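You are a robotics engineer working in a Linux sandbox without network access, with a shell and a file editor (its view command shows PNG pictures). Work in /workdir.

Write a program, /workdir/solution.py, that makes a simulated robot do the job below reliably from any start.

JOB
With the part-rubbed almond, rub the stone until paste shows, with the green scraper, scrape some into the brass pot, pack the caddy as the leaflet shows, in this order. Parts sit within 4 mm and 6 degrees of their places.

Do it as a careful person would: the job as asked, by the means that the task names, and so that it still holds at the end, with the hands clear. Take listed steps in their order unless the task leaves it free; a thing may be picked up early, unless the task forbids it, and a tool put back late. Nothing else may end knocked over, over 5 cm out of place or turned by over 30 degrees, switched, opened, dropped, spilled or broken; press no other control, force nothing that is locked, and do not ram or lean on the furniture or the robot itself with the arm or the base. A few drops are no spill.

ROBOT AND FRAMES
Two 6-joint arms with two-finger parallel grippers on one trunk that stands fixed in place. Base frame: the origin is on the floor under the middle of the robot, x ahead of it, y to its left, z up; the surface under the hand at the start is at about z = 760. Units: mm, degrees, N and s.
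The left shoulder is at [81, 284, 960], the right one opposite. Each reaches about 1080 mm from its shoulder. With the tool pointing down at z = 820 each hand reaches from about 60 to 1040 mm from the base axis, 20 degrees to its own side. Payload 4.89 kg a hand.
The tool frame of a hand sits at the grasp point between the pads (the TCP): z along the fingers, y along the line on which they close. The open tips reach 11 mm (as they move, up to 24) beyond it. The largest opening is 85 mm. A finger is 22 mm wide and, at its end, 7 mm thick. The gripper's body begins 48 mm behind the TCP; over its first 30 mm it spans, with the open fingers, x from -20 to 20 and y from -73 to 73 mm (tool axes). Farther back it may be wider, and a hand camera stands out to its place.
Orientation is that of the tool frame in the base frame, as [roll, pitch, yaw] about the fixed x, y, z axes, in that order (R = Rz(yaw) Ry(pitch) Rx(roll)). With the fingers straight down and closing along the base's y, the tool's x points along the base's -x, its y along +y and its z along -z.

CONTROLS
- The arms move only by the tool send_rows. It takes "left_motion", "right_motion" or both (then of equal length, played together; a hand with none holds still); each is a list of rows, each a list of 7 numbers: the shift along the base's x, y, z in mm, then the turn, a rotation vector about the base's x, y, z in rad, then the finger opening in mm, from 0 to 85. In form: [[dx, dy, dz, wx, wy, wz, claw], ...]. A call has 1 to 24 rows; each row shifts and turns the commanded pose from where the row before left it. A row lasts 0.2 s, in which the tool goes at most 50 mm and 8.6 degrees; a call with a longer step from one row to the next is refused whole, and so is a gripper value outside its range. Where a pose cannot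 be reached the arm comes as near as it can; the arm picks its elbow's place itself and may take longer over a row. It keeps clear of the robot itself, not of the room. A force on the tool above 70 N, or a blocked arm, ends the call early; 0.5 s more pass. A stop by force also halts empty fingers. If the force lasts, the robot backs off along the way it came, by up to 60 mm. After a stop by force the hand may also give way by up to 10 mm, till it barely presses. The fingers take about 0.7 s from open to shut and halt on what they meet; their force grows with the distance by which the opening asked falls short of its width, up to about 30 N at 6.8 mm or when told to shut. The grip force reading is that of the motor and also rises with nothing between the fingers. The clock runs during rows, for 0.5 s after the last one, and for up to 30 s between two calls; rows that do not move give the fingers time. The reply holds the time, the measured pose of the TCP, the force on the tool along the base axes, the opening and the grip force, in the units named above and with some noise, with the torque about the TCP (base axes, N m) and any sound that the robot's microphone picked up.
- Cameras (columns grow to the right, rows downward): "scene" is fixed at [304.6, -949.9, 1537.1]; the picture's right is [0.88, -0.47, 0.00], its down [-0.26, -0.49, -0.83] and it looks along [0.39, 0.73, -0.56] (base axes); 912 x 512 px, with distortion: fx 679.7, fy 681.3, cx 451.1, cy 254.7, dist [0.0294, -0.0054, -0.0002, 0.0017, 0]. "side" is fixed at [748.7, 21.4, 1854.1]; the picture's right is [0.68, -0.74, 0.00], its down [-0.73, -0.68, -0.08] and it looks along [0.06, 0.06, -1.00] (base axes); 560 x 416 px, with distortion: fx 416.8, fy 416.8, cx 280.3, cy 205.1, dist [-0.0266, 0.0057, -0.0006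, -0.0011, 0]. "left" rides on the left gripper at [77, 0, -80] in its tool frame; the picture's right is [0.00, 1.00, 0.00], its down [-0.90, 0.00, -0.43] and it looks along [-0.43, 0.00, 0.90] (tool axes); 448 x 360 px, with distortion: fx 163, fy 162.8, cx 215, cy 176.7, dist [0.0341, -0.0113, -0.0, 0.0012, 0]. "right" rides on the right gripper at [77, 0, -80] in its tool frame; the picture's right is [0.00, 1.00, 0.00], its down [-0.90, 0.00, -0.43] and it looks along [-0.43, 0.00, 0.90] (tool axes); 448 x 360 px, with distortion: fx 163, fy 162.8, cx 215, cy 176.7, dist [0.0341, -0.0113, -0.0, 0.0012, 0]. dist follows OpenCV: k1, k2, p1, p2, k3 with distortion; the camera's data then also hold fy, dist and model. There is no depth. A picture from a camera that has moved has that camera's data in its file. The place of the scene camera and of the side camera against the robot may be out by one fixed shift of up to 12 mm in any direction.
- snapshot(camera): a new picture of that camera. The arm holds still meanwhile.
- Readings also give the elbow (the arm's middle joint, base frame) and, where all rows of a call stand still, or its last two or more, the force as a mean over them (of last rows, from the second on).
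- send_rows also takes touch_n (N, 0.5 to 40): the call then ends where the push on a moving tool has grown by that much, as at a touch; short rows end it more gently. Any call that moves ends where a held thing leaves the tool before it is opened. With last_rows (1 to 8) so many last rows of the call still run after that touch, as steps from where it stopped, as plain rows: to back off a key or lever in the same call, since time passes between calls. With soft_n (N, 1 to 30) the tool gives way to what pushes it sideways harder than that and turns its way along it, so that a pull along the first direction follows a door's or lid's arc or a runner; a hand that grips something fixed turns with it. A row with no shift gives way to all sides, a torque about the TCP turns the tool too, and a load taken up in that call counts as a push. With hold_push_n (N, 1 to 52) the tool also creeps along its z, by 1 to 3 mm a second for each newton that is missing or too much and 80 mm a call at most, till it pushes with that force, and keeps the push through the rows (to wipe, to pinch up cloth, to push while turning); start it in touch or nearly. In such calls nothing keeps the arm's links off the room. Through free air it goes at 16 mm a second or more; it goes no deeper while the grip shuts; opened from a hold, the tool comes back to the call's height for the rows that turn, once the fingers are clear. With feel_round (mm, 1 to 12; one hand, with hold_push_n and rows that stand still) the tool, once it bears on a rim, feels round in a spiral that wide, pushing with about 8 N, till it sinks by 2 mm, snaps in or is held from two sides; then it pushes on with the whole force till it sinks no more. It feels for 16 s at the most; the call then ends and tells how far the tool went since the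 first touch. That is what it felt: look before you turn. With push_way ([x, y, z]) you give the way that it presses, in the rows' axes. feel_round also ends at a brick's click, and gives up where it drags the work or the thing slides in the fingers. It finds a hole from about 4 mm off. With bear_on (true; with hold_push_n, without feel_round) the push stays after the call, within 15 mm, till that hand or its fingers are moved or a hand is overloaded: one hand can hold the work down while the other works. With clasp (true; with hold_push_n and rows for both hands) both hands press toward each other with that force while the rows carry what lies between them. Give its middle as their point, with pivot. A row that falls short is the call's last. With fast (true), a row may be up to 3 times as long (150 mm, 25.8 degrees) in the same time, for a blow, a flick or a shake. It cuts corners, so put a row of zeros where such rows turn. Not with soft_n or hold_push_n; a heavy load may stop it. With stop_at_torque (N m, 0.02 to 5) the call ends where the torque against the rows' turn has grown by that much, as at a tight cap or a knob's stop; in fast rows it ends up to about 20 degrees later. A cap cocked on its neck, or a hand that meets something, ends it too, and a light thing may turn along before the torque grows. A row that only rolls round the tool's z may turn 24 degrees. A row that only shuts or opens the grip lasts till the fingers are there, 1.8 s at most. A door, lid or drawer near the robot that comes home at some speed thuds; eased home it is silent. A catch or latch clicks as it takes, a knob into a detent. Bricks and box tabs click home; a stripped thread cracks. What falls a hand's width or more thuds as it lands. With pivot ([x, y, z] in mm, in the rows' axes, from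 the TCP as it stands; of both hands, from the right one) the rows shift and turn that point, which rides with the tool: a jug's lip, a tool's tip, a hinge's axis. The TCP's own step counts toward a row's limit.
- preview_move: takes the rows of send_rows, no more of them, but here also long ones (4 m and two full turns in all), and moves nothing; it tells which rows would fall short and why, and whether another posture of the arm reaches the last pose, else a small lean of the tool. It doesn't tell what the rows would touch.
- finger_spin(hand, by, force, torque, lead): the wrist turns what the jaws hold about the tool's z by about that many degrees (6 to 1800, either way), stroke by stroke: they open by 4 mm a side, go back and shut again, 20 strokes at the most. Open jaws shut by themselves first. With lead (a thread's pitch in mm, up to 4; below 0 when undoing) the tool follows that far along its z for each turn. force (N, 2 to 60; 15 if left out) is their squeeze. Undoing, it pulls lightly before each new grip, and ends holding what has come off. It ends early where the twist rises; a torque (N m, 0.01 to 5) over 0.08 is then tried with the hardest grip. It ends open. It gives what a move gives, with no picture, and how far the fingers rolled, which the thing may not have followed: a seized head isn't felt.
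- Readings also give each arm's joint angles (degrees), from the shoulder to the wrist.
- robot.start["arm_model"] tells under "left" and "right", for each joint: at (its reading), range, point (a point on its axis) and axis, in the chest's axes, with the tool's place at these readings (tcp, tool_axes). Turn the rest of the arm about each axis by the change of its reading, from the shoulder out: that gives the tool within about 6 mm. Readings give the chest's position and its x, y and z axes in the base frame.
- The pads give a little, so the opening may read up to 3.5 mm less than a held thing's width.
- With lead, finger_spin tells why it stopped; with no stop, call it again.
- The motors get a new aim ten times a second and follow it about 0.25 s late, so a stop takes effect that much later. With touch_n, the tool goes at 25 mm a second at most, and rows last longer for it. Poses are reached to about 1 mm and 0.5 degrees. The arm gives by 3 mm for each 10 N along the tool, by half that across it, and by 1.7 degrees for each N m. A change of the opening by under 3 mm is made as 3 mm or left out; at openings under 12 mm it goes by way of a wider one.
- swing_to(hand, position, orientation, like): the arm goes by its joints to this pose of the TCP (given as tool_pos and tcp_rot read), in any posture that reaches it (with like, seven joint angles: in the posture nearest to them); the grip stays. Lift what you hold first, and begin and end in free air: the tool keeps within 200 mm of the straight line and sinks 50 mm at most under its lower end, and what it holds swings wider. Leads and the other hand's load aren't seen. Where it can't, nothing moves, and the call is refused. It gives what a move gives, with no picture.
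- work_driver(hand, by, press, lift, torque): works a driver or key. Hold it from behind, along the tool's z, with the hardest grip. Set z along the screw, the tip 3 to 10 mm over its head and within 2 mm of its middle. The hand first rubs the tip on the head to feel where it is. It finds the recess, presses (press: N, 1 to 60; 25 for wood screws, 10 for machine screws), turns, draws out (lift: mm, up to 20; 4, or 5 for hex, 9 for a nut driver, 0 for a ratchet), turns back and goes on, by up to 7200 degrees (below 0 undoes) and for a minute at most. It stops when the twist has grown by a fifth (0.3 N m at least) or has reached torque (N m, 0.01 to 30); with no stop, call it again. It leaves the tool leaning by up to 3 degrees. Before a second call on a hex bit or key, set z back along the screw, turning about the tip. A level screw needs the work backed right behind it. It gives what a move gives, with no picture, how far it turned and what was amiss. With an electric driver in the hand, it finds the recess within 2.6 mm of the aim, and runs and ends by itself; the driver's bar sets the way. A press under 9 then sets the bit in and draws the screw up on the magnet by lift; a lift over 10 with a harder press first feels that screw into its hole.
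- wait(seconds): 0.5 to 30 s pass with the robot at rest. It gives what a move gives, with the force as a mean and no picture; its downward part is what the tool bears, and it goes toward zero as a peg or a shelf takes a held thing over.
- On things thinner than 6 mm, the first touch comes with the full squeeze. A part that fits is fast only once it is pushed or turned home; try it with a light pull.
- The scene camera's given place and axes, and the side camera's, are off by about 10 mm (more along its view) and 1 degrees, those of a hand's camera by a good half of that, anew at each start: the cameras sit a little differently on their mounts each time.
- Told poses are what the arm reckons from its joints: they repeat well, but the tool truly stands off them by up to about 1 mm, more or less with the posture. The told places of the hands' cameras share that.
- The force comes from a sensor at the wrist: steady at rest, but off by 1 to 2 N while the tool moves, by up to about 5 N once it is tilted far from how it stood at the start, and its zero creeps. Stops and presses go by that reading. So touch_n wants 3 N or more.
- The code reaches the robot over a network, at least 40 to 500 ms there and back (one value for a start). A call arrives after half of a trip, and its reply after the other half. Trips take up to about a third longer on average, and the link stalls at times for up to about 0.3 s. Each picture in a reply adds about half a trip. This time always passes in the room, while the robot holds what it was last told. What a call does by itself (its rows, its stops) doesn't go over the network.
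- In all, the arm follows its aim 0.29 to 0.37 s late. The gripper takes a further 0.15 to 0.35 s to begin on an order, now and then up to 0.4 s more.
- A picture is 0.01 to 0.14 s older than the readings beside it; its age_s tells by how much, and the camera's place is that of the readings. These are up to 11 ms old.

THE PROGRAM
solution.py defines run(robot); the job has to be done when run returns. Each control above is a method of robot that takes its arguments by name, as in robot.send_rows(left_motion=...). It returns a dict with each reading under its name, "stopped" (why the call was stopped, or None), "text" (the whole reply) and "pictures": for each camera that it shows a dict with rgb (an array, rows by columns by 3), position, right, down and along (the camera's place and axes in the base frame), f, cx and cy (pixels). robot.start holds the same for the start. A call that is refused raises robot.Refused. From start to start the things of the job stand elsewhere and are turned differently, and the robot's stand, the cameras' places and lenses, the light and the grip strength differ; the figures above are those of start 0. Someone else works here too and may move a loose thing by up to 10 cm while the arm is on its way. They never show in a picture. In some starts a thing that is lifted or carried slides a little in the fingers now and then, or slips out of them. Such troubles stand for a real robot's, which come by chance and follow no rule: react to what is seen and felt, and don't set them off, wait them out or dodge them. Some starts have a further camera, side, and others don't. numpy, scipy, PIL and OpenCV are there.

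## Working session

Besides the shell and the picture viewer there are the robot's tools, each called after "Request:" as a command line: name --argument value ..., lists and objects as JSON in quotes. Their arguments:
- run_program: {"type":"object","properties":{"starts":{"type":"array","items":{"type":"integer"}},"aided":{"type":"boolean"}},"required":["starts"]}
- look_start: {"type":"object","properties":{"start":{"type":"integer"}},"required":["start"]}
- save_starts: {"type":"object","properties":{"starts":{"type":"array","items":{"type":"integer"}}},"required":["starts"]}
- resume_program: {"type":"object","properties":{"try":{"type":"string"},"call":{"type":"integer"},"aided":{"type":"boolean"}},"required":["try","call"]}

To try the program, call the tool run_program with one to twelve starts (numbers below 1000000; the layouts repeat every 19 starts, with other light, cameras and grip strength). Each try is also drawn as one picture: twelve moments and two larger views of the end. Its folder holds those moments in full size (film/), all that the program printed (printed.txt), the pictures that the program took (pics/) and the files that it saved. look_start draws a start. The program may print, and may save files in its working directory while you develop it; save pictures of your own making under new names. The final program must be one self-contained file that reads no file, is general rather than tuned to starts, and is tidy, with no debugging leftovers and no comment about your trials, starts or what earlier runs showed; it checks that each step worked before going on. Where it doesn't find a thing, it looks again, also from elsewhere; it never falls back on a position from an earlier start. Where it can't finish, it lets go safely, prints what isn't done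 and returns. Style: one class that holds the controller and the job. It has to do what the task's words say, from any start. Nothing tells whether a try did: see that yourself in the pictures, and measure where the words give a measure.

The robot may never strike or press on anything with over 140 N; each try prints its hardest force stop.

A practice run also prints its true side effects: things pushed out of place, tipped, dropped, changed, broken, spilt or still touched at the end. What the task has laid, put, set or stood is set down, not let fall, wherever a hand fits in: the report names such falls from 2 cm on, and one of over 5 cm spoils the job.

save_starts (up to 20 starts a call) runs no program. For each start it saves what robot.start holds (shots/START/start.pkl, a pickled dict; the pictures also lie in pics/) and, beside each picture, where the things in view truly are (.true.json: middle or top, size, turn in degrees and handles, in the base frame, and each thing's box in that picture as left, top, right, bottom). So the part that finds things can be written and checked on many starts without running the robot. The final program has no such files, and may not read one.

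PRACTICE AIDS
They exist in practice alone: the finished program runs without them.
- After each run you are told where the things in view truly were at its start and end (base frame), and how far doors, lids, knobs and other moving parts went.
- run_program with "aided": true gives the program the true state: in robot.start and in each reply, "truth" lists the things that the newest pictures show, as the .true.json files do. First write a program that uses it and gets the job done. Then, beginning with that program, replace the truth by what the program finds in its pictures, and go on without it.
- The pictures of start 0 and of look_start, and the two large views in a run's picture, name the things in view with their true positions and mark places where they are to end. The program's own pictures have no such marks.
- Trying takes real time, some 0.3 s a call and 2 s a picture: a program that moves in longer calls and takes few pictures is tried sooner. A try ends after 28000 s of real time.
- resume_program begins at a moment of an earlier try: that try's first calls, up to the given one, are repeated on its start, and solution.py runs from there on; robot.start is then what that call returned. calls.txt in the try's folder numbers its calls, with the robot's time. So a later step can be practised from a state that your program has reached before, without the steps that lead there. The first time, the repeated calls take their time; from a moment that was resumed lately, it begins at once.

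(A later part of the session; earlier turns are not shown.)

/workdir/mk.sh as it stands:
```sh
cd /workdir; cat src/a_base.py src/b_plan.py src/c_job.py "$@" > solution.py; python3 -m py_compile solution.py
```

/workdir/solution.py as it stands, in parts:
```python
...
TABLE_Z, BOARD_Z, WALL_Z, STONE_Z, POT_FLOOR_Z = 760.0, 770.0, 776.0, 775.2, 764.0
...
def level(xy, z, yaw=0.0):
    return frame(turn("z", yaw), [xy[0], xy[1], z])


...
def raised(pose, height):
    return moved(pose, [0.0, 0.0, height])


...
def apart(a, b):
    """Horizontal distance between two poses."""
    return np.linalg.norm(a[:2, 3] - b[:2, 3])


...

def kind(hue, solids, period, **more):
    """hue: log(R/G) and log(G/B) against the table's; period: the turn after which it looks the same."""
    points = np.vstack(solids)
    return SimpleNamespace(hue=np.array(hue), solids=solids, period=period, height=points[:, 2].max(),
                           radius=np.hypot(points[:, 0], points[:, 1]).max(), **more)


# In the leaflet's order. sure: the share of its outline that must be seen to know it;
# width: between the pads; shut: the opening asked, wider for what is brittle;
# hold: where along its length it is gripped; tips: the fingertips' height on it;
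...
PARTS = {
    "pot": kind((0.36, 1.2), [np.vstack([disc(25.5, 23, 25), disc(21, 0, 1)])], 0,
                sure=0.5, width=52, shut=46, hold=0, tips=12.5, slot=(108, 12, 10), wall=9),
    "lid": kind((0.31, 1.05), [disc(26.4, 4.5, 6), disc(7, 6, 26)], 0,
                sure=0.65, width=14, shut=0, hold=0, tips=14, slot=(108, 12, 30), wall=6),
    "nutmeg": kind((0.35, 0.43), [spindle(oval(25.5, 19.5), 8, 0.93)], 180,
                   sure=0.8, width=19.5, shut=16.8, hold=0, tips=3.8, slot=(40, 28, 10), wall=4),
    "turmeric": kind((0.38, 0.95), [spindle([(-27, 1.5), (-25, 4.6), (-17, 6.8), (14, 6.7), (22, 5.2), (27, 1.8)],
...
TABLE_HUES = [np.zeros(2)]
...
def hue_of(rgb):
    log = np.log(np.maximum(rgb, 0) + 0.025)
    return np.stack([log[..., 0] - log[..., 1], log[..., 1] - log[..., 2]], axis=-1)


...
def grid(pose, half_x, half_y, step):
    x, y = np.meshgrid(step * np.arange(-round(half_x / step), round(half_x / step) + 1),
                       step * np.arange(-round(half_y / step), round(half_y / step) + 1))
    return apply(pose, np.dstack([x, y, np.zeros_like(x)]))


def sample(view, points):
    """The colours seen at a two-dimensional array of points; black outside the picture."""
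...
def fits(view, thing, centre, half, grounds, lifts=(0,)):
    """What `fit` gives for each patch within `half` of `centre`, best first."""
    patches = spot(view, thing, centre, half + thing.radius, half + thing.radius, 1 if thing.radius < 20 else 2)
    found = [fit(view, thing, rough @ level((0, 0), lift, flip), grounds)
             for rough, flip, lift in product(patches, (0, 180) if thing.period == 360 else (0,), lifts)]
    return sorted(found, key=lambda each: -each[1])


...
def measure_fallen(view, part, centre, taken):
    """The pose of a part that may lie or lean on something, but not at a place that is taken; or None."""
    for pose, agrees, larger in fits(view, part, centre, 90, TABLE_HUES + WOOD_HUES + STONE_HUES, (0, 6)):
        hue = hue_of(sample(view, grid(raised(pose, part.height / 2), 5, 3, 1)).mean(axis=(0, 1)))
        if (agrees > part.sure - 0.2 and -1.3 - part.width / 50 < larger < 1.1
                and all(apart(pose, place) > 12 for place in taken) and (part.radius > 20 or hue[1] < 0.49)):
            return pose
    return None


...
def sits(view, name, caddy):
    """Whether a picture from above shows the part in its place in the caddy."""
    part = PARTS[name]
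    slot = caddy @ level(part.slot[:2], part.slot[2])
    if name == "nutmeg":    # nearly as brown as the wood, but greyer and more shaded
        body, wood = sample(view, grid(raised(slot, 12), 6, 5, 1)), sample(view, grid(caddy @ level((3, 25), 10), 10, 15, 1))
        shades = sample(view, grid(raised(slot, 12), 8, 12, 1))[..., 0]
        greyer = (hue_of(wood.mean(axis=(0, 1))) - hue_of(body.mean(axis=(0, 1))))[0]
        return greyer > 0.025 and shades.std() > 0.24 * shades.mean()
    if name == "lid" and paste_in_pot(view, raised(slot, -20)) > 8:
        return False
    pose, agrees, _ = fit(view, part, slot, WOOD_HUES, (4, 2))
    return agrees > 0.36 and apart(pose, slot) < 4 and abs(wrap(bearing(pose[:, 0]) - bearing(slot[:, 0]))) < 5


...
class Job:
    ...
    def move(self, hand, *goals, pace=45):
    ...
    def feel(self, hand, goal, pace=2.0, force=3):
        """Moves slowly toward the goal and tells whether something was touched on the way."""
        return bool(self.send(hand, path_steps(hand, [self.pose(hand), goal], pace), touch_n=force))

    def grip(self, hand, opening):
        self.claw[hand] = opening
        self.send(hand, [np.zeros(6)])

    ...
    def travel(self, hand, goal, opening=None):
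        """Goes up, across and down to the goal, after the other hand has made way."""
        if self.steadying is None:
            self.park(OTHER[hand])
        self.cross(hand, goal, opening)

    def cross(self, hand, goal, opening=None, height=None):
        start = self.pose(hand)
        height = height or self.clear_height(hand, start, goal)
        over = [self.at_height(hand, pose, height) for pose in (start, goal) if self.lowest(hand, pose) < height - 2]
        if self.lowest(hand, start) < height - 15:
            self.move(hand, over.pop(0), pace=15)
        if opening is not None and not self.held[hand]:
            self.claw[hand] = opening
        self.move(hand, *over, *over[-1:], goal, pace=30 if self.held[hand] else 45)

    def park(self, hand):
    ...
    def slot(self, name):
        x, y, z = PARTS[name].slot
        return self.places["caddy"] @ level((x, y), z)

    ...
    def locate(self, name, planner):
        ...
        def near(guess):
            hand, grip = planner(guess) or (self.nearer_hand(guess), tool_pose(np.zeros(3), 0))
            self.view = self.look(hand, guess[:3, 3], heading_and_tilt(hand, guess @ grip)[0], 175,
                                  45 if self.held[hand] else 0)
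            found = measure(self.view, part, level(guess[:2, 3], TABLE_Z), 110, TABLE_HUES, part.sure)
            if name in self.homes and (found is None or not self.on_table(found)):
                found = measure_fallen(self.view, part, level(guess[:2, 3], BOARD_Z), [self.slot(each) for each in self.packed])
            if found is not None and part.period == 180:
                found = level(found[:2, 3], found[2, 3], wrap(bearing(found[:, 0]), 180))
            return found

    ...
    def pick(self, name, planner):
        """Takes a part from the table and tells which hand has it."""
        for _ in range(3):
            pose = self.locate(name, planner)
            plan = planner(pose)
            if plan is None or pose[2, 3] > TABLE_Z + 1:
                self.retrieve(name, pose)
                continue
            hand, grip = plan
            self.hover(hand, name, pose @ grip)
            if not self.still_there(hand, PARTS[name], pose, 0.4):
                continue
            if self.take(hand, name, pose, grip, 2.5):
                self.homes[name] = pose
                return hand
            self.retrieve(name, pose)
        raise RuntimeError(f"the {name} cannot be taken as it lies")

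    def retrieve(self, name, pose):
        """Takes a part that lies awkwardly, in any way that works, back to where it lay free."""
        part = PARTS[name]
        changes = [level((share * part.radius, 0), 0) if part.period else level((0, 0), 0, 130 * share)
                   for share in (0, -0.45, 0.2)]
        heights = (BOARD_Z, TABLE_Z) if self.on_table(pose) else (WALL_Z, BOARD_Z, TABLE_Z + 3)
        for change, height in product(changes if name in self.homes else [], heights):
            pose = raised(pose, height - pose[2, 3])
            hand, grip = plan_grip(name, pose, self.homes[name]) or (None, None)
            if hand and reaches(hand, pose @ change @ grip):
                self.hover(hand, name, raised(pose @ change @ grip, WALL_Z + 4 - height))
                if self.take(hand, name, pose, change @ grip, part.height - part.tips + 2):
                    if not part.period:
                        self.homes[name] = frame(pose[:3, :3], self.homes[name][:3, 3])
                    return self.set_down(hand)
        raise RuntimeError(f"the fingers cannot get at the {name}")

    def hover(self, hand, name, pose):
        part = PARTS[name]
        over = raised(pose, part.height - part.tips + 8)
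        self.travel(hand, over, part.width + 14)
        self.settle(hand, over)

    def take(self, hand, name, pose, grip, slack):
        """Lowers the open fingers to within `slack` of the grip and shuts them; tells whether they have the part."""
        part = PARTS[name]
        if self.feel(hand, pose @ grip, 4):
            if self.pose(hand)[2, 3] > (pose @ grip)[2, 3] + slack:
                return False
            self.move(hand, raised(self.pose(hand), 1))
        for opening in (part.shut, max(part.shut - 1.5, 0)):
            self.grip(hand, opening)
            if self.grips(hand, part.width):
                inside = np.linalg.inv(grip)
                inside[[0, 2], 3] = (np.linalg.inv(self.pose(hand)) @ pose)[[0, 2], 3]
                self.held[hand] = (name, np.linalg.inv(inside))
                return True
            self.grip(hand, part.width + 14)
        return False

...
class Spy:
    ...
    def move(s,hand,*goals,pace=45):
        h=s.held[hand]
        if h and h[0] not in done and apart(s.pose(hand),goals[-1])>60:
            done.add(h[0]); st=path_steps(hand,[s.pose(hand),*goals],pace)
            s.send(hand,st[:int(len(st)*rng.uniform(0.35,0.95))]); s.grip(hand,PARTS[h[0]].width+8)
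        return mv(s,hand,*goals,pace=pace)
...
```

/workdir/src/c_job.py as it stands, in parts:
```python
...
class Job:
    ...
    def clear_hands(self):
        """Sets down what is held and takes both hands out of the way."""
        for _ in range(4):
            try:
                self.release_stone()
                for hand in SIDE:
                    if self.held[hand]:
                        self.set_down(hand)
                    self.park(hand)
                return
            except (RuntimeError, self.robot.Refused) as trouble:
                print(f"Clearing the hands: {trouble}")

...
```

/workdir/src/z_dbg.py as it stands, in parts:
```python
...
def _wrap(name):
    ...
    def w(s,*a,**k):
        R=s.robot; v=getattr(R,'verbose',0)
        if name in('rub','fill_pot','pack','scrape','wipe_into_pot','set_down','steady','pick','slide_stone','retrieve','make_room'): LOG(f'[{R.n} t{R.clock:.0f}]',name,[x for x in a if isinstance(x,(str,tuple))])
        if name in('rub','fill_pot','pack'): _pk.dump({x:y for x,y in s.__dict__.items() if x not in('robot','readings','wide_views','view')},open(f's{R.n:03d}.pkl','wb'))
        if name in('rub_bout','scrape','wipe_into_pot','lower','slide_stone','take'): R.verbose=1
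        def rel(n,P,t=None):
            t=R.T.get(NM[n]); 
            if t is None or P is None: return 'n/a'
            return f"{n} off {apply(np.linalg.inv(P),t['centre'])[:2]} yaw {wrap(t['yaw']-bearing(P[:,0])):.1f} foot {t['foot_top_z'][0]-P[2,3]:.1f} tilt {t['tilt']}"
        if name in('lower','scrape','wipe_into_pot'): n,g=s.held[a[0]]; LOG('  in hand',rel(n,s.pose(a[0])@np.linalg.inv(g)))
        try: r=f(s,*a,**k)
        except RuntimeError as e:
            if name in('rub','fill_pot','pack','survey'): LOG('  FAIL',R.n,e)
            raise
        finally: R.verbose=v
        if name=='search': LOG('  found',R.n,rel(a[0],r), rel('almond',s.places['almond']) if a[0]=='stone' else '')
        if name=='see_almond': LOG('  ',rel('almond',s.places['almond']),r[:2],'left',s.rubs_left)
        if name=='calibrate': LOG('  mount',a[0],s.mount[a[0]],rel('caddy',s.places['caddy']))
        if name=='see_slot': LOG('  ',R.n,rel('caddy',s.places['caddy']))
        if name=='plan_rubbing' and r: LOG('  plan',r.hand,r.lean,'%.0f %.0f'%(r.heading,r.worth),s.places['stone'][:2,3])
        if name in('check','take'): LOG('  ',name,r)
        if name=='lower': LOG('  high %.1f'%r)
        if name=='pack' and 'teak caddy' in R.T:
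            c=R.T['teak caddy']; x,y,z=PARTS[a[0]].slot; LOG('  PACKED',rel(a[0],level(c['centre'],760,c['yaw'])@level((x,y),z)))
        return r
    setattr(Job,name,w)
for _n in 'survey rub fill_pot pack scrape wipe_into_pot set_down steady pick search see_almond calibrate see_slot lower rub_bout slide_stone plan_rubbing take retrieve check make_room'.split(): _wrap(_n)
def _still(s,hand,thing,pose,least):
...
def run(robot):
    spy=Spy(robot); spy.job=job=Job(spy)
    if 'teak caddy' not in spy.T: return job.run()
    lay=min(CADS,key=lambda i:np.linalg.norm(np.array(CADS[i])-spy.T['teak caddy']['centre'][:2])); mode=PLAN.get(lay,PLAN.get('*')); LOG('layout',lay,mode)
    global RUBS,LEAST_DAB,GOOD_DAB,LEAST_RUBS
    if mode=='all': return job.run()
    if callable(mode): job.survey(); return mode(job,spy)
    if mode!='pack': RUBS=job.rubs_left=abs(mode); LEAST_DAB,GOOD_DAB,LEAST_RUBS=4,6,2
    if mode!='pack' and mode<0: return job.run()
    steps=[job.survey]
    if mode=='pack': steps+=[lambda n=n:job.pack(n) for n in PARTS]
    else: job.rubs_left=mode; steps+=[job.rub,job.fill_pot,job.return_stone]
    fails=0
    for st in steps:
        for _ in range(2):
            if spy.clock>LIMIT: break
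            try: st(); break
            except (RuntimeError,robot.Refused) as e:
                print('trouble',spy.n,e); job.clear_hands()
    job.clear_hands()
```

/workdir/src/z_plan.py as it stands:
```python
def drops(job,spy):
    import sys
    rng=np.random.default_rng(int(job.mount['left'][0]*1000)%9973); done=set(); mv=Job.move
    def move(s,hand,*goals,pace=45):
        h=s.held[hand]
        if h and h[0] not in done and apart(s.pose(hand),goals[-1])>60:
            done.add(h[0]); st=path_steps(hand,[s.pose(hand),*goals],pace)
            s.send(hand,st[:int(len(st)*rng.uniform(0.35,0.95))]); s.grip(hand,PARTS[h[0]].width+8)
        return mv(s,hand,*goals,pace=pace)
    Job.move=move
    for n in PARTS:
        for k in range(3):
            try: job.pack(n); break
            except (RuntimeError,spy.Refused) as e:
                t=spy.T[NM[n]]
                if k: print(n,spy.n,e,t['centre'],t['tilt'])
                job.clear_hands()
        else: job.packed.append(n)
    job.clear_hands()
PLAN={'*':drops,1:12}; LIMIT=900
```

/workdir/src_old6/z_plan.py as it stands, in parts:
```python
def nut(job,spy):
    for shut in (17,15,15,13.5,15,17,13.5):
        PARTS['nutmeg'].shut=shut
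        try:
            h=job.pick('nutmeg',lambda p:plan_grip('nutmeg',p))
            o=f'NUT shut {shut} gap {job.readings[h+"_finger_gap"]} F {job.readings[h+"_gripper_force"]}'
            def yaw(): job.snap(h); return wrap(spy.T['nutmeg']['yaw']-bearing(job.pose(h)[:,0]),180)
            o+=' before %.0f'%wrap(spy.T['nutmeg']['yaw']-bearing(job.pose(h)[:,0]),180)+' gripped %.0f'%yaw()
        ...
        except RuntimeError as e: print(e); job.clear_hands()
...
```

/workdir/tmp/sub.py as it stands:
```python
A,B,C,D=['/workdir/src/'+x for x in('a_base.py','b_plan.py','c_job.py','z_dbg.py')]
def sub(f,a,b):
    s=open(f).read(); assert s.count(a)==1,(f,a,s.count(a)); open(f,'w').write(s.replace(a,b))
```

```bash
cd /workdir/tmp && cat > e802.py <<'E'
from sub import *
sub(A,'''        hue = hue_of(sample(view, grid(raised(pose, part.height / 2), 5, 3, 1)).mean(axis=(0, 1)))
        if (agrees > part.sure - 0.2 and -1.3 - part.width / 50 < larger < 1.1
                and all(apart(pose, place) > 12 for place in taken) and (part.radius > 20 or hue[1] < 0.49)):
            return pose
''','''        if agrees > part.sure[1] and smallest < larger < 1.1 and all(apart(pose, place) > 12 for place in taken):
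            return pose
''')
sub(A,'''    for pose, agrees, larger in fits(view, part, centre, 90,''','''    smallest = -1.3 if part.period else -2.2    # a round part that leans looks smaller
    for pose, agrees, larger in fits(view, part, centre, 90,''')
s=open(A).read()
s=s.replace('sure=0.5,','sure=(0.5, 0.3),').replace('sure=0.65,','sure=(0.65, 0.45),').replace('sure=0.8,','sure=(0.8, 0.72),')
open(A,'w').write(s)
sub(A,'''# In the leaflet's order. sure: the share of its outline that must be seen to know it;
# width:''','''# In the leaflet's order. sure: the share of its outline that must be seen to know it, lying free or fallen;
# width:''')
sub(C,'110, TABLE_HUES, part.sure)','110, TABLE_HUES, part.sure[0])')
sub(C,'''                found = measure_fallen(self.view, part, level(guess[:2, 3], BOARD_Z), [self.slot(each) for each in self.packed])
''','''                taken = [self.slot(other) for other in self.packed]
                found = measure_fallen(self.view, part, level(guess[:2, 3], BOARD_Z), taken)
''')
sub(C,'''        self.move(hand, *over, *over[-1:], goal, pace=30 if self.held[hand] else 45)
''','''        self.move(hand, *over, *over[-1:], goal, pace=PARTS[self.held[hand][0]].pace if self.held[hand] else 45)
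''')
sub(A,"def kind(hue, solids, period, **more):","def kind(hue, solids, period, pace=15, **more):")
sub(A,"radius=np.hypot(points[:, 0], points[:, 1]).max(), **more)","radius=np.hypot(points[:, 0], points[:, 1]).max(), pace=pace, **more)")
sub(A,'''    """hue: log(R/G) and log(G/B) against the table's; period: the turn after which it looks the same."""''','''    """hue: log(R/G) and log(G/B) against the table's; period: the turn after which it looks the same;
    pace: how far it is carried in one row."""''')
sub(A,"slot=(40, 28, 10), wall=4)","slot=(40, 28, 10), wall=4, pace=8)")
sub(C,'''            self.hover(hand, name, pose @ grip)
''','''            self.hover(hand, name, pose @ grip, 14)
''')
sub(C,'''                self.hover(hand, name, raised(pose @ change @ grip, WALL_Z + 4 - height))
''','''                self.hover(hand, name, raised(pose @ change @ grip, WALL_Z + 4 - height), 6 if part.period else 18)
''')
sub(C,'''                   for share in (0, -0.45, 0.2)]''','''                   for share in (0, -0.45, 0.2, -0.7, 0.5)]''')
sub(C,'''    def hover(self, hand, name, pose):
        part = PARTS[name]
        over = raised(pose, part.height - part.tips + 8)
        self.travel(hand, over, part.width + 14)
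''','''    def hover(self, hand, name, pose, play):
        """Brings the fingers above a grip, opened by `play` more than the part is wide."""
        part = PARTS[name]
        over = raised(pose, max(part.height, 18) - part.tips + 8)
        self.travel(hand, over, part.width + play)
''')
sub(C,'''        part = PARTS[name]
        if self.feel(hand, pose @ grip, 4):''','''        part, wide = PARTS[name], self.claw[hand]
        if self.feel(hand, pose @ grip, 4):''')
sub(C,"            self.grip(hand, part.width + 14)\n","            self.grip(hand, wide)\n")
E
python3 e802.py && cd .. && sh mk.sh && awk 'length>120 {print FILENAME": "FNR": "length}' solution.py
```

```text
solution.py: 506: 121
solution.py: 528: 125
solution.py: 583: 122
solution.py: 602: 122
solution.py: 616: 121
solution.py: 627: 122
solution.py: 846: 121
solution.py: 1154: 132
solution.py: 1187: 124
```

Request:
run_program --starts '[100,101,102,103,104,105,106,107,108,109]' --aided false

```text
start 100: the program ran to its end; ended at 879 s after 432 calls; force stops 0; side effects: none; picture: runs/048_start100/film.png
truly, at the start (base frame, mm): part-rubbed almond middle [900.0, -175.0, 779.0], turned 122.0 degrees; rubbing stone middle [908.0, -164.0, 769.0], turned -116.0 degrees; green scraper middle [720.0, 11.0, 767.0], turned 1.0 degrees; brass pot middle [804.0, -362.0, 773.0], turned -68.0 degrees; teak caddy middle [628.0, -182.0, 769.0], turned 105.0 degrees; face-pack spatula middle [598.0, -519.0, 764.0], turned 154.0 degrees; sandalwood stick middle [699.0, 73.0, 768.0], turned -21.0 degrees; turmeric root middle [741.0, 134.0, 767.0], turned 7.0 degrees; nutmeg middle [696.0, 188.0, 769.0], turned -30.0 degrees; pot lid middle [688.0, -416.0, 773.0],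 turned -111.0 degrees; small steel bowl middle [817.0, -457.0, 775.0], turned -96.0 degrees; almond middle [833.0, 160.0, 764.0], turned 24.0 degrees; almond middle [813.0, 14.0, 764.0], turned -56.0 degrees; almond middle [855.0, 75.0, 768.0], turned 99.0 degrees; teaspoon middle [814.0, -588.0, 767.0], turned -10.0 degrees
truly, at the end (base frame, mm): part-rubbed almond middle [874.0, -180.0, 779.0], turned 122.0 degrees; rubbing stone middle [913.0, -189.0, 769.0], turned -126.0 degrees; green scraper middle [713.0, -262.0, 777.0], turned 104.0 degrees; brass pot middle [656.0, -84.0, 783.0], turned -68.0 degrees; teak caddy middle [695.0, -187.0, 769.0], turned 105.0 degrees; face-pack spatula middle [675.0, -268.0, 774.0], turned 104.0 degrees; sandalwood stick middle [754.0, -270.0, 778.0], turned 104.0 degrees; turmeric root middle [730.0, -172.0, 777.0], turned 105.0 degrees; nutmeg middle [658.0, -155.0, 779.0], turned 95.0 degrees; pot lid middle [657.0, -84.0, 803.0], turned -111.0 degrees; right table drawer middle [644.0, -500.0, 645.0], slid to 0.0 (shut 0.0, open 300.0); teaspoon middle [814.0, -588.0, 767.0], turned -10.0 degrees; small steel bowl middle [817.0, -457.0, 775.0], turned -96.0 degrees; lid middle [851.0, -677.0, 800.0], turned -96.0 degrees; little glass jar middle [851.0, -677.0, 781.0], turned -96.0 degrees
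truly, parts that move: right table drawer slides from 0 (shut) to 300 (open) mm: 0 at the start, 0 to 0 on the way, 0 at the end; left table drawer slides from 0 (shut) to 300 (open) mm: 0 at the start, 0 to 0 on the way, 0 at the end
Trying to find the caddy: the caddy's lettering does not agree between the pictures
Done.

start 101: the program ran to its end; ended at 830 s after 405 calls; force stops 0; side effects: none; picture: runs/048_start101/film.png
truly, at the start (base frame, mm): part-rubbed almond middle [886.0, -241.0, 779.0], turned 152.0 degrees; rubbing stone middle [887.0, -227.0, 769.0], turned -86.0 degrees; green scraper middle [631.0, -20.0, 767.0], turned -6.0 degrees; brass pot middle [791.0, -370.0, 773.0], turned -94.0 degrees; teak caddy middle [604.0, -221.0, 769.0], turned -60.0 degrees; face-pack spatula middle [614.0, -547.0, 764.0], turned 13.0 degrees; sandalwood stick middle [644.0, 42.0, 768.0], turned -158.0 degrees; turmeric root middle [692.0, 118.0, 767.0], turned -23.0 degrees; nutmeg middle [660.0, 177.0, 769.0], turned -11.0 degrees; pot lid middle [628.0, -462.0, 773.0], turned -88.0 degrees; small steel bowl middle [795.0, -486.0, 775.0], turned -94.0 degrees; almond middle [775.0, -14.0, 764.0], turned -54.0 degrees; right table drawer middle [623.0, -534.0, 645.0], slid to 0.0 (shut 0.0, open 300.0); almond middle [790.0, 132.0, 764.0], turned 26.0 degrees; fluted steel plate middle [887.0, -220.0, 771.0], turned -86.0 degrees; almond middle [814.0, 48.0, 768.0], turned 101.0 degrees
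truly, at the end (base frame, mm): part-rubbed almond middle [865.0, -260.0, 779.0], turned 122.0 degrees; rubbing stone middle [890.0, -228.0, 769.0], turned -86.0 degrees; green scraper middle [567.0, -152.0, 777.0], turned -60.0 degrees; brass pot middle [669.0, -308.0, 783.0], turned -100.0 degrees; teak caddy middle [604.0, -221.0, 769.0], turned -60.0 degrees; face-pack spatula middle [602.0, -135.0, 774.0], turned -60.0 degrees; sandalwood stick middle [524.0, -155.0, 778.0], turned 120.0 degrees; turmeric root middle [574.0, -244.0, 777.0], turned -61.0 degrees; nutmeg middle [647.0, -241.0, 779.0], turned -60.0 degrees; pot lid middle [669.0, -307.0, 803.0], turned -87.0 degrees; right table drawer middle [623.0, -534.0, 645.0], slid to 0.0 (shut 0.0, open 300.0); small steel bowl middle [795.0, -486.0, 775.0], turned -94.0 degrees; teaspoon middle [796.0, -616.0, 767.0], turned -8.0 degrees; lid middle [836.0, -704.0, 800.0], turned -94.0 degrees; little glass jar middle [836.0, -704.0, 781.0], turned -94.0 degrees
truly, parts that move: right table drawer slides from 0 (shut) to 300 (open) mm: 0 at the start, 0 to 0 on the way, 0 at the end; left table drawer slides from 0 (shut) to 300 (open) mm: 0 at the start, 0 to 0 on the way, 0 at the end
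Trying to rub the stone: the fingertips stand on top of the almond
Trying to rub the stone: the almond does not lie as it was left
Trying to rub the stone: the almond does not lie as it was left
Done.

start 102: the program ran to its end; ended at 906 s after 434 calls; force stops 0; side effects: none; picture: runs/048_start102/film.png
truly, at the start (base frame, mm): part-rubbed almond middle [909.0, -246.0, 779.0], turned 129.0 degrees; rubbing stone middle [916.0, -234.0, 769.0], turned -109.0 degrees; green scraper middle [667.0, 4.0, 767.0], turned -3.0 degrees; brass pot middle [844.0, -373.0, 773.0], turned -104.0 degrees; teak caddy middle [655.0, -200.0, 769.0], turned -127.0 degrees; face-pack spatula middle [645.0, -519.0, 764.0], turned -169.0 degrees; sandalwood stick middle [694.0, 57.0, 768.0], turned 150.0 degrees; turmeric root middle [708.0, 131.0, 767.0], turned 19.0 degrees; nutmeg middle [736.0, 189.0, 769.0], turned -18.0 degrees; pot lid middle [703.0, -422.0, 773.0], turned -95.0 degrees; almond middle [854.0, 142.0, 764.0], turned 24.0 degrees; almond middle [833.0, -4.0, 764.0], turned -56.0 degrees; almond middle [875.0, 57.0, 768.0], turned 99.0 degrees; wide steel bowl middle [890.0, 52.0, 776.0], turned -96.0 degrees; almond middle [894.0, 67.0, 768.0], turned 74.0 degrees; almond middle [888.0, 38.0, 768.0], turned -76.0 degrees
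truly, at the end (base frame, mm): part-rubbed almond middle [890.0, -261.0, 779.0], turned 127.0 degrees; rubbing stone middle [920.0, -239.0, 769.0], turned -112.0 degrees; green scraper middle [703.0, -137.0, 777.0], turned -127.0 degrees; brass pot middle [600.0, -294.0, 783.0], turned -103.0 degrees; teak caddy middle [655.0, -200.0, 769.0], turned -127.0 degrees; face-pack spatula middle [732.0, -165.0, 774.0], turned -126.0 degrees; sandalwood stick middle [682.0, -101.0, 778.0], turned 53.0 degrees; turmeric root middle [623.0, -181.0, 777.0], turned -127.0 degrees; nutmeg middle [653.0, -251.0, 779.0], turned -129.0 degrees; pot lid middle [600.0, -295.0, 803.0], turned -95.0 degrees; right table drawer middle [658.0, -516.0, 645.0], slid to 0.0 (shut 0.0, open 300.0); small steel bowl middle [831.0, -475.0, 775.0], turned -96.0 degrees; teaspoon middle [827.0, -606.0, 767.0], turned -10.0 degrees
truly, parts that move: right table drawer slides from 0 (shut) to 300 (open) mm: 0 at the start, 0 to 0 on the way, 0 at the end; left table drawer slides from 0 (shut) to 300 (open) mm: 0 at the start, 0 to 0 on the way, 0 at the end
Trying to rub the stone: the almond does not lie as it was left
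Done.

start 103: the program ran to its end; ended at 1186 s after 486 calls; force stops 0; side effects: none; picture: runs/048_start103/film.png
truly, at the start (base frame, mm): part-rubbed almond middle [933.0, -2.0, 779.0], turned 143.0 degrees; rubbing stone middle [937.0, 12.0, 769.0], turned -95.0 degrees; green scraper middle [657.0, 200.0, 767.0], turned 0.0 degrees; brass pot middle [809.0, -135.0, 773.0], turned -100.0 degrees; teak caddy middle [676.0, -18.0, 769.0], turned -84.0 degrees; face-pack spatula middle [683.0, -356.0, 764.0], turned -155.0 degrees; sandalwood stick middle [701.0, 253.0, 768.0], turned 10.0 degrees; turmeric root middle [731.0, 310.0, 767.0], turned -33.0 degrees; nutmeg middle [716.0, 366.0, 769.0], turned 0.0 degrees; pot lid middle [685.0, -228.0, 773.0], turned -97.0 degrees; almond middle [829.0, 337.0, 764.0], turned 29.0 degrees; almond middle [856.0, 253.0, 768.0], turned 104.0 degrees; almond middle [875.0, 265.0, 768.0], turned 79.0 degrees; wide steel bowl middle [872.0, 250.0, 776.0], turned -91.0 degrees; almond middle [820.0, 190.0, 764.0], turned -51.0 degrees; almond middle [871.0, 236.0, 768.0], turned -71.0 degrees
truly, at the end (base frame, mm): part-rubbed almond middle [803.0, -17.0, 779.0], turned 108.0 degrees; rubbing stone middle [840.0, -15.0, 769.0], turned -96.0 degrees; green scraper middle [718.0, 175.0, 767.0], turned 1.0 degrees; brass pot middle [809.0, -135.0, 773.0], turned -100.0 degrees; teak caddy middle [676.0, -18.0, 769.0], turned -84.0 degrees; face-pack spatula middle [683.0, -356.0, 764.0], turned -155.0 degrees; sandalwood stick middle [701.0, 253.0, 768.0], turned 10.0 degrees; turmeric root middle [731.0, 310.0, 767.0], turned -33.0 degrees; nutmeg middle [716.0, 366.0, 769.0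], turned 0.0 degrees; pot lid middle [685.0, -228.0, 773.0], turned -97.0 degrees
Trying to rub the stone: the almond does not lie as it was left
Trying to rub the stone: the fingertips stand on top of the almond
Trying to scrape paste into the pot: the fingertips did not come down at the height they should
Trying to scrape paste into the pot: the fingertips did not come down at the height they should
Trying to scrape paste into the pot: the fingertips did not come down at the height they should
Trying to scrape paste into the pot: the fingertips did not come down at the height they should
Trying to scrape paste into the pot: the fingertips did not come down at the height they should
Trying to scrape paste into the pot: the fingertips did not come down at the height they should
Trying to scrape paste into the pot: the fingertips did not come down at the height they should
Trying to scrape paste into the pot: the fingertips did not come down at the height they should
Not done: scrape paste into the pot, put the stone back, pack the pot, pack the lid, pack the nutmeg, pack the turmeric, pack the sandalwood, pack the scraper, pack the spatula

start 104: the program ran to its end; ended at 941 s after 422 calls; force stops 0; side effects: none; picture: runs/048_start104/film.png
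truly, at the start (base frame, mm): part-rubbed almond middle [919.0, -46.0, 779.0], turned 133.0 degrees; rubbing stone middle [925.0, -33.0, 769.0], turned -105.0 degrees; green scraper middle [709.0, 105.0, 767.0], turned 167.0 degrees; brass pot middle [870.0, -246.0, 773.0], turned -111.0 degrees; teak caddy middle [686.0, -113.0, 769.0], turned -89.0 degrees; face-pack spatula middle [744.0, -419.0, 764.0], turned -29.0 degrees; sandalwood stick middle [700.0, 181.0, 768.0], turned 14.0 degrees; turmeric root middle [737.0, 249.0, 767.0], turned -12.0 degrees; nutmeg middle [734.0, 316.0, 769.0], turned -8.0 degrees; pot lid middle [731.0, -322.0, 773.0], turned -83.0 degrees; almond middle [830.0, 132.0, 764.0], turned -49.0 degrees; almond middle [833.0, 280.0, 764.0], turned 31.0 degrees; almond middle [864.0, 197.0, 768.0], turned 106.0 degrees; wide steel bowl middle [879.0, 194.0, 776.0], turned -89.0 degrees; almond middle [880.0, 180.0, 768.0], turned -69.0 degrees; almond middle [882.0, 210.0, 768.0], turned 81.0 degrees
truly, at the end (base frame, mm): part-rubbed almond middle [906.0, -65.0, 779.0], turned 139.0 degrees; rubbing stone middle [924.0, -34.0, 769.0], turned -104.0 degrees; green scraper middle [687.0, -35.0, 777.0], turned -89.0 degrees; brass pot middle [701.0, -221.0, 783.0], turned -116.0 degrees; teak caddy middle [686.0, -113.0, 769.0], turned -89.0 degrees; face-pack spatula middle [726.0, -38.0, 774.0], turned -89.0 degrees; sandalwood stick middle [649.0, -17.0, 778.0], turned -89.0 degrees; turmeric root middle [650.0, -119.0, 777.0], turned -89.0 degrees; nutmeg middle [715.0, -153.0, 779.0], turned -89.0 degrees; pot lid middle [701.0, -220.0, 803.0], turned -83.0 degrees
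Trying to rub the stone: the fingertips stand on top of the almond
Done.

start 105: the program ran to its end; ended at 983 s after 401 calls; force stops 0; side effects: none; picture: runs/048_start105/film.png
truly, at the start (base frame, mm): part-rubbed almond middle [846.0, -130.0, 779.0], turned 137.0 degrees; rubbing stone middle [851.0, -116.0, 769.0], turned -101.0 degrees; green scraper middle [667.0, 83.0, 767.0], turned -9.0 degrees; brass pot middle [816.0, -266.0, 773.0], turned -95.0 degrees; teak caddy middle [616.0, -126.0, 769.0], turned -111.0 degrees; face-pack spatula middle [676.0, -447.0, 764.0], turned 173.0 degrees; sandalwood stick middle [605.0, 152.0, 768.0], turned 31.0 degrees; turmeric root middle [657.0, 216.0, 767.0], turned -3.0 degrees; nutmeg middle [669.0, 285.0, 769.0], turned 5.0 degrees; pot lid middle [664.0, -343.0, 773.0], turned -95.0 degrees; almond middle [763.0, 100.0, 764.0], turned -50.0 degrees; almond middle [768.0, 248.0, 764.0], turned 30.0 degrees; almond middle [798.0, 165.0, 768.0], turned 105.0 degrees; wide steel bowl middle [813.0, 162.0, 776.0], turned -90.0 degrees; almond middle [814.0, 147.0, 768.0], turned -70.0 degrees; almond middle [816.0, 177.0, 768.0], turned 80.0 degrees
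truly, at the end (base frame, mm): part-rubbed almond middle [833.0, -149.0, 779.0], turned 140.0 degrees; rubbing stone middle [853.0, -117.0, 769.0], turned -100.0 degrees; green scraper middle [645.0, -53.0, 777.0], turned -111.0 degrees; brass pot middle [589.0, -232.0, 783.0], turned -97.0 degrees; teak caddy middle [616.0, -126.0, 769.0], turned -111.0 degrees; face-pack spatula middle [681.0, -72.0, 774.0], turned -110.0 degrees; sandalwood stick middle [616.0, -24.0, 778.0], turned -111.0 degrees; turmeric root middle [580.0, -117.0, 777.0], turned -111.0 degrees; nutmeg middle [627.0, -174.0, 779.0], turned -110.0 degrees; pot lid middle [589.0, -232.0, 803.0], turned -96.0 degrees; right table drawer middle [648.0, -429.0, 645.0], slid to 0.0 (shut 0.0, open 300.0); hand mirror middle [807.0, 486.0, 766.0], turned -82.0 degrees; lid middle [871.0, -583.0, 800.0], turned -90.0 degrees
truly, parts that move: right table drawer slides from 0 (shut) to 300 (open) mm: 0 at the start, 0 to 0 on the way, 0 at the end; left table drawer slides from 0 (shut) to 300 (open) mm: 0 at the start, 0 to 0 on the way, 0 at the end
Done.

start 106: the program ran to its end; ended at 814 s after 373 calls; force stops 0; side effects: none; picture: runs/048_start106/film.png
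truly, at the start (base frame, mm): part-rubbed almond middle [850.0, 43.0, 779.0], turned -173.0 degrees; rubbing stone middle [843.0, 56.0, 769.0], turned -51.0 degrees; green scraper middle [520.0, 149.0, 767.0], turned -153.0 degrees; brass pot middle [737.0, -158.0, 773.0], turned -104.0 degrees; teak caddy middle [603.0, -62.0, 769.0], turned -88.0 degrees; face-pack spatula middle [651.0, -345.0, 764.0], turned 8.0 degrees; sandalwood stick middle [559.0, 254.0, 768.0], turned -163.0 degrees; turmeric root middle [599.0, 316.0, 767.0], turned -17.0 degrees; nutmeg middle [592.0, 366.0, 769.0], turned -10.0 degrees; pot lid middle [688.0, -267.0, 773.0], turned -71.0 degrees; almond middle [689.0, 350.0, 764.0], turned 37.0 degrees; almond middle [728.0, 272.0, 768.0], turned 112.0 degrees; wide steel bowl middle [744.0, 270.0, 776.0], turned -83.0 degrees; almond middle [745.0, 286.0, 768.0], turned 87.0 degrees; almond middle [746.0, 256.0, 768.0], turned -63.0 degrees; almond middle [764.0, 272.0, 768.0], turned -78.0 degrees
truly, at the end (base frame, mm): part-rubbed almond middle [856.0, 20.0, 779.0], turned -171.0 degrees; rubbing stone middle [844.0, 56.0, 769.0], turned -51.0 degrees; green scraper middle [603.0, 17.0, 777.0], turned -88.0 degrees; brass pot middle [619.0, -169.0, 783.0], turned -103.0 degrees; teak caddy middle [603.0, -62.0, 769.0], turned -88.0 degrees; face-pack spatula middle [642.0, 15.0, 774.0], turned -88.0 degrees; sandalwood stick middle [563.0, 33.0, 778.0], turned 92.0 degrees; turmeric root middle [567.0, -68.0, 777.0], turned -88.0 degrees; nutmeg middle [633.0, -102.0, 779.0], turned -90.0 degrees; pot lid middle [620.0, -169.0, 803.0], turned -71.0 degrees; hand mirror middle [701.0, 592.0, 766.0], turned -75.0 degrees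; almond middle [689.0, 350.0, 764.0], turned 37.0 degrees
truly, parts that move: right table drawer slides from 0 (shut) to 300 (open) mm: 0 at the start, 0 to 0 on the way, 0 at the end; left table drawer slides from 0 (shut) to 300 (open) mm: 0 at the start, 0 to 0 on the way, 0 at the end
Done.

start 107: the program ran to its end; ended at 1600 s after 714 calls; force stops 0; side effects: none; picture: runs/048_start107/film.png
truly, at the start (base frame, mm): part-rubbed almond middle [806.0, -218.0, 779.0], turned 145.0 degrees; rubbing stone middle [809.0, -204.0, 769.0], turned -93.0 degrees; green scraper middle [518.0, 16.0, 767.0], turned 95.0 degrees; brass pot middle [716.0, -367.0, 773.0], turned -85.0 degrees; teak caddy middle [561.0, -224.0, 769.0], turned -99.0 degrees; face-pack spatula middle [527.0, -519.0, 764.0], turned 95.0 degrees; sandalwood stick middle [608.0, 44.0, 768.0], turned 6.0 degrees; turmeric root middle [605.0, 128.0, 767.0], turned -15.0 degrees; nutmeg middle [582.0, 177.0, 769.0], turned 13.0 degrees; pot lid middle [620.0, -447.0, 773.0], turned -91.0 degrees; almond middle [711.0, 151.0, 764.0], turned 28.0 degrees; almond middle [756.0, 79.0, 768.0], turned 78.0 degrees; almond middle [737.0, 67.0, 768.0], turned 103.0 degrees; wide steel bowl middle [753.0, 63.0, 776.0], turned -92.0 degrees; almond middle [773.0, 62.0, 768.0], turned -87.0 degrees; almond middle [752.0, 49.0, 768.0], turned -72.0 degrees
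truly, at the end (base frame, mm): part-rubbed almond middle [812.0, -216.0, 779.0], turned -138.0 degrees; rubbing stone middle [816.0, -207.0, 769.0], turned -93.0 degrees; green scraper middle [517.0, 16.0, 767.0], turned 96.0 degrees; brass pot middle [716.0, -367.0, 773.0], turned -85.0 degrees; teak caddy middle [561.0, -224.0, 769.0], turned -99.0 degrees; face-pack spatula middle [527.0, -519.0, 764.0], turned 95.0 degrees; sandalwood stick middle [608.0, 44.0, 768.0], turned 6.0 degrees; turmeric root middle [605.0, 128.0, 767.0], turned -15.0 degrees; nutmeg middle [582.0, 177.0, 769.0], turned 13.0 degrees; pot lid middle [620.0, -447.0, 773.0], turned -91.0 degrees; small steel bowl middle [735.0, -466.0, 775.0], turned -92.0 degrees; teaspoon middle [741.0, -597.0, 767.0], turned -6.0 degrees; lid middle [784.0, -683.0, 800.0], turned -92.0 degrees; little glass jar middle [784.0, -683.0, 781.0], turned -92.0 degrees; sponge middle [738.0, -842.0, 776.0]; hand mirror middle [758.0, 388.0, 766.0], turned -84.0 degrees
Trying to scrape paste into the pot: too little paste has come into the pot
Trying to scrape paste into the pot: the almond does not lie as it was left
Trying to scrape paste into the pot: the fingertips stand on top of the almond
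Trying to scrape paste into the pot: the stone's face is not where it should be
Trying to scrape paste into the pot: too little paste has come into the pot
Trying to scrape paste into the pot: the almond does not lie as it was left
Trying to scrape paste into the pot: the almond does not lie as it was left
Trying to scrape paste into the pot: the almond does not lie as it was left
Not done: scrape paste into the pot, put the stone back, pack the pot, pack the lid, pack the nutmeg, pack the turmeric, pack the sandalwood, pack the scraper, pack the spatula

start 108: the program ran to its end; ended at 929 s after 409 calls; force stops 0; side effects: none; picture: runs/048_start108/film.png
truly, at the start (base frame, mm): part-rubbed almond middle [886.0, -120.0, 779.0], turned 136.0 degrees; rubbing stone middle [892.0, -106.0, 769.0], turned -102.0 degrees; green scraper middle [664.0, 46.0, 767.0], turned 155.0 degrees; brass pot middle [835.0, -297.0, 773.0], turned -98.0 degrees; teak caddy middle [643.0, -166.0, 769.0], turned -113.0 degrees; face-pack spatula middle [704.0, -491.0, 764.0], turned 0.0 degrees; sandalwood stick middle [676.0, 114.0, 768.0], turned 177.0 degrees; turmeric root middle [706.0, 183.0, 767.0], turned 5.0 degrees; nutmeg middle [699.0, 224.0, 769.0], turned -16.0 degrees; pot lid middle [699.0, -404.0, 773.0], turned -99.0 degrees; small steel bowl middle [837.0, -414.0, 775.0], turned -90.0 degrees; teaspoon middle [847.0, -544.0, 767.0], turned -4.0 degrees; almond middle [790.0, 202.0, 764.0], turned 30.0 degrees; lid middle [893.0, -628.0, 800.0], turned -90.0 degrees; almond middle [820.0, 120.0, 768.0], turned 105.0 degrees; almond middle [785.0, 55.0, 764.0], turned -50.0 degrees
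truly, at the end (base frame, mm): part-rubbed almond middle [873.0, -137.0, 779.0], turned 141.0 degrees; rubbing stone middle [893.0, -106.0, 769.0], turned -102.0 degrees; green scraper middle [676.0, -94.0, 777.0], turned -112.0 degrees; brass pot middle [612.0, -270.0, 783.0], turned -99.0 degrees; teak caddy middle [643.0, -166.0, 769.0], turned -113.0 degrees; face-pack spatula middle [709.0, -113.0, 774.0], turned -113.0 degrees; sandalwood stick middle [646.0, -64.0, 778.0], turned 67.0 degrees; turmeric root middle [607.0, -156.0, 777.0], turned -113.0 degrees; nutmeg middle [653.0, -214.0, 779.0], turned -113.0 degrees; pot lid middle [612.0, -270.0, 803.0], turned -99.0 degrees; right table drawer middle [669.0, -474.0, 645.0], slid to 0.0 (shut 0.0, open 300.0)
truly, parts that move: right table drawer slides from 0 (shut) to 300 (open) mm: 0 at the start, 0 to 0 on the way, 0 at the end
Done.

start 109: the program ran to its end; ended at 902 s after 427 calls; force stops 0; side effects: none; picture: runs/048_start109/film.png
truly, at the start (base frame, mm): part-rubbed almond middle [924.0, -33.0, 779.0], turned 116.0 degrees; rubbing stone middle [934.0, -22.0, 769.0], turned -122.0 degrees; green scraper middle [645.0, 119.0, 767.0], turned 168.0 degrees; brass pot middle [808.0, -229.0, 773.0], turned -96.0 degrees; teak caddy middle [675.0, -73.0, 769.0], turned -89.0 degrees; face-pack spatula middle [703.0, -404.0, 764.0], turned 4.0 degrees; sandalwood stick middle [652.0, 184.0, 768.0], turned 178.0 degrees; turmeric root middle [688.0, 270.0, 767.0], turned 11.0 degrees; nutmeg middle [720.0, 310.0, 769.0], turned 12.0 degrees; pot lid middle [703.0, -315.0, 773.0], turned -95.0 degrees; small steel bowl middle [872.0, -322.0, 775.0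], turned -88.0 degrees; teaspoon middle [886.0, -452.0, 767.0], turned -2.0 degrees; almond middle [811.0, 292.0, 764.0], turned 32.0 degrees; lid middle [933.0, -536.0, 800.0], turned -88.0 degrees; almond middle [810.0, 145.0, 764.0], turned -48.0 degrees; almond middle [843.0, 210.0, 768.0], turned 107.0 degrees
truly, at the end (base frame, mm): part-rubbed almond middle [898.0, -37.0, 779.0], turned 128.0 degrees; rubbing stone middle [934.0, -30.0, 769.0], turned -132.0 degrees; green scraper middle [675.0, 5.0, 777.0], turned -89.0 degrees; brass pot middle [688.0, -181.0, 783.0], turned -100.0 degrees; teak caddy middle [675.0, -73.0, 769.0], turned -89.0 degrees; face-pack spatula middle [715.0, 2.0, 774.0], turned -89.0 degrees; sandalwood stick middle [637.0, 21.0, 778.0], turned 91.0 degrees; turmeric root middle [638.0, -78.0, 777.0], turned -89.0 degrees; nutmeg middle [704.0, -113.0, 779.0], turned -90.0 degrees; pot lid middle [689.0, -181.0, 803.0], turned -95.0 degrees
Trying to rub the stone: the fingertips stand on top of the almond
Done.
```

View /workdir/runs/048_start103/film.png

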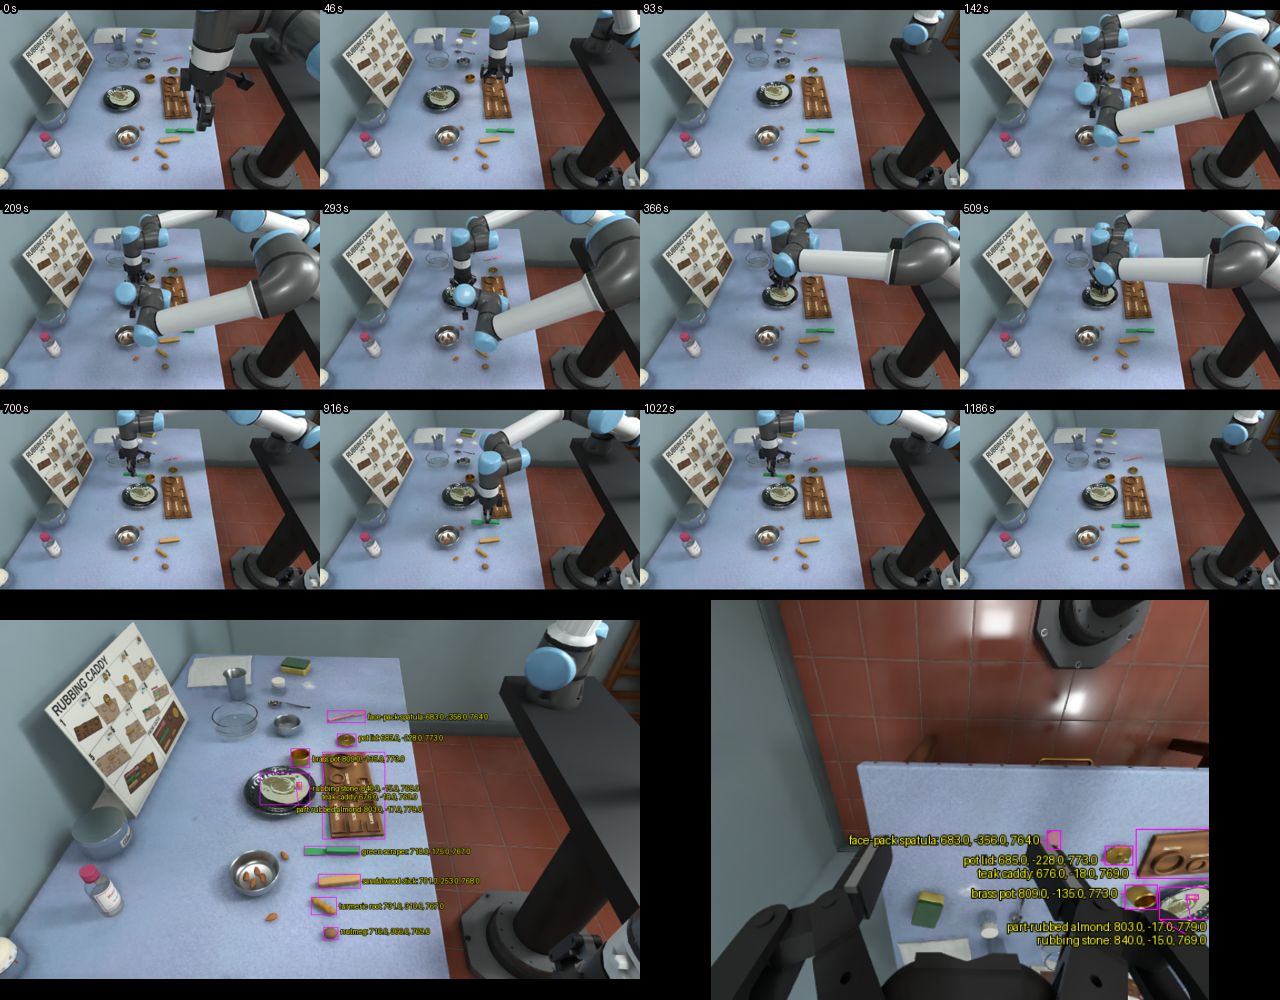

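```bash
cd /workdir; cp solution.py tmp/fallback_048.py; ls runs/048_start103/pics | tr '\n' ' ' | cut -c1-2500; sed -n 1,3p runs/048_start103/calls.txt | cut -c1-400
```

```text
000_left.json 000_left.png 000_right.json 000_right.png 000_scene.json 000_scene.png 000_side.json 000_side.png 003_right.json 003_right.png 006_right.json 006_right.png 010_left.json 010_left.png 012_left.json 012_left.png 015_left.json 015_left.png 017_left.json 017_left.png 021_right.json 021_right.png 024_right.json 024_right.png 026_right.json 026_right.png 029_right.json 029_right.png 031_right.json 031_right.png 035_left.json 035_left.png 045_right.json 045_right.png 053_right.json 053_right.png 073_right.json 073_right.png 092_right.json 092_right.png 110_right.json 110_right.png 118_right.json 118_right.png 120_right.json 120_right.png 127_right.json 127_right.png 134_right.json 134_right.png 155_right.json 155_right.png 171_right.json 171_right.png 179_left.json 179_left.png 198_left.json 198_left.png 215_left.json 215_left.png 232_left.json 232_left.png 248_left.json 248_left.png 264_left.json 264_left.png 283_left.json 283_left.png 296_left.json 296_left.png 303_right.json 303_right.png 305_right.json 305_right.png 307_right.json 307_right.png 310_right.json 310_right.png 313_right.json 313_right.png 316_right.json 316_right.png 319_right.json 319_right.png 323_right.json 323_right.png 329_right.json 329_right.png 345_right.json 345_right.png 347_right.json 347_right.png 349_right.json 349_right.png 352_right.json 352_right.png 357_right.json 357_right.png 373_right.json 373_right.png 375_right.json 375_right.png 377_right.json 377_right.png 381_right.json 381_right.png 387_right.json 387_right.png 403_right.json 403_right.png 405_right.json 405_right.png 407_right.json 407_right.png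 410_right.json 410_right.png 415_right.json 415_right.png 433_right.json 433_right.png 435_right.json 435_right.png 437_right.json 437_right.png 439_right.json 439_right.png 444_right.json 444_right.png 459_right.json 459_right.png 461_right.json 461_right.png 463_right.json 463_right.png 465_right.json 465_right.png 471_right.json 471_right.png 485_right.json 485_right.png 487_right.json 487_right.png 489_right.json 489_right.png 492_right.json 492_right.png 498_right.json 498_right.png 513_right.json 513_right.png 515_right.json 515_right.png 518_right.json 518_right.png 520_right.json 520_right.png 525_right.json 525_right.png 
1 2.4 s send_rows
2 4.4 s send_rows
3 4.6 s snapshot
```

```bash
cd /workdir && cp src/z_plan.py tmp/z_plan_drops.py && echo "PLAN={'*':40}; LIMIT=800" > src/z_plan.py && cd tmp && python3 - <<'E'
from sub import *
sub(D,"        for _ in range(2):\n            if spy.clock>LIMIT","        for _ in range(4):\n            if spy.clock>LIMIT")
sub(D,"if name in('rub_bout','scrape','wipe_into_pot','lower','slide_stone','take'): R.verbose=1","if name in('rub_bout','scrape','wipe_into_pot','lower','slide_stone','take','feel_stone','press'): R.verbose=1")
sub(D,"retrieve check make_room'","retrieve check make_room feel_stone press'")
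E
cd .. && sh mk.sh src/z_dbg.py src/z_plan.py
```

```text
(no output)
```

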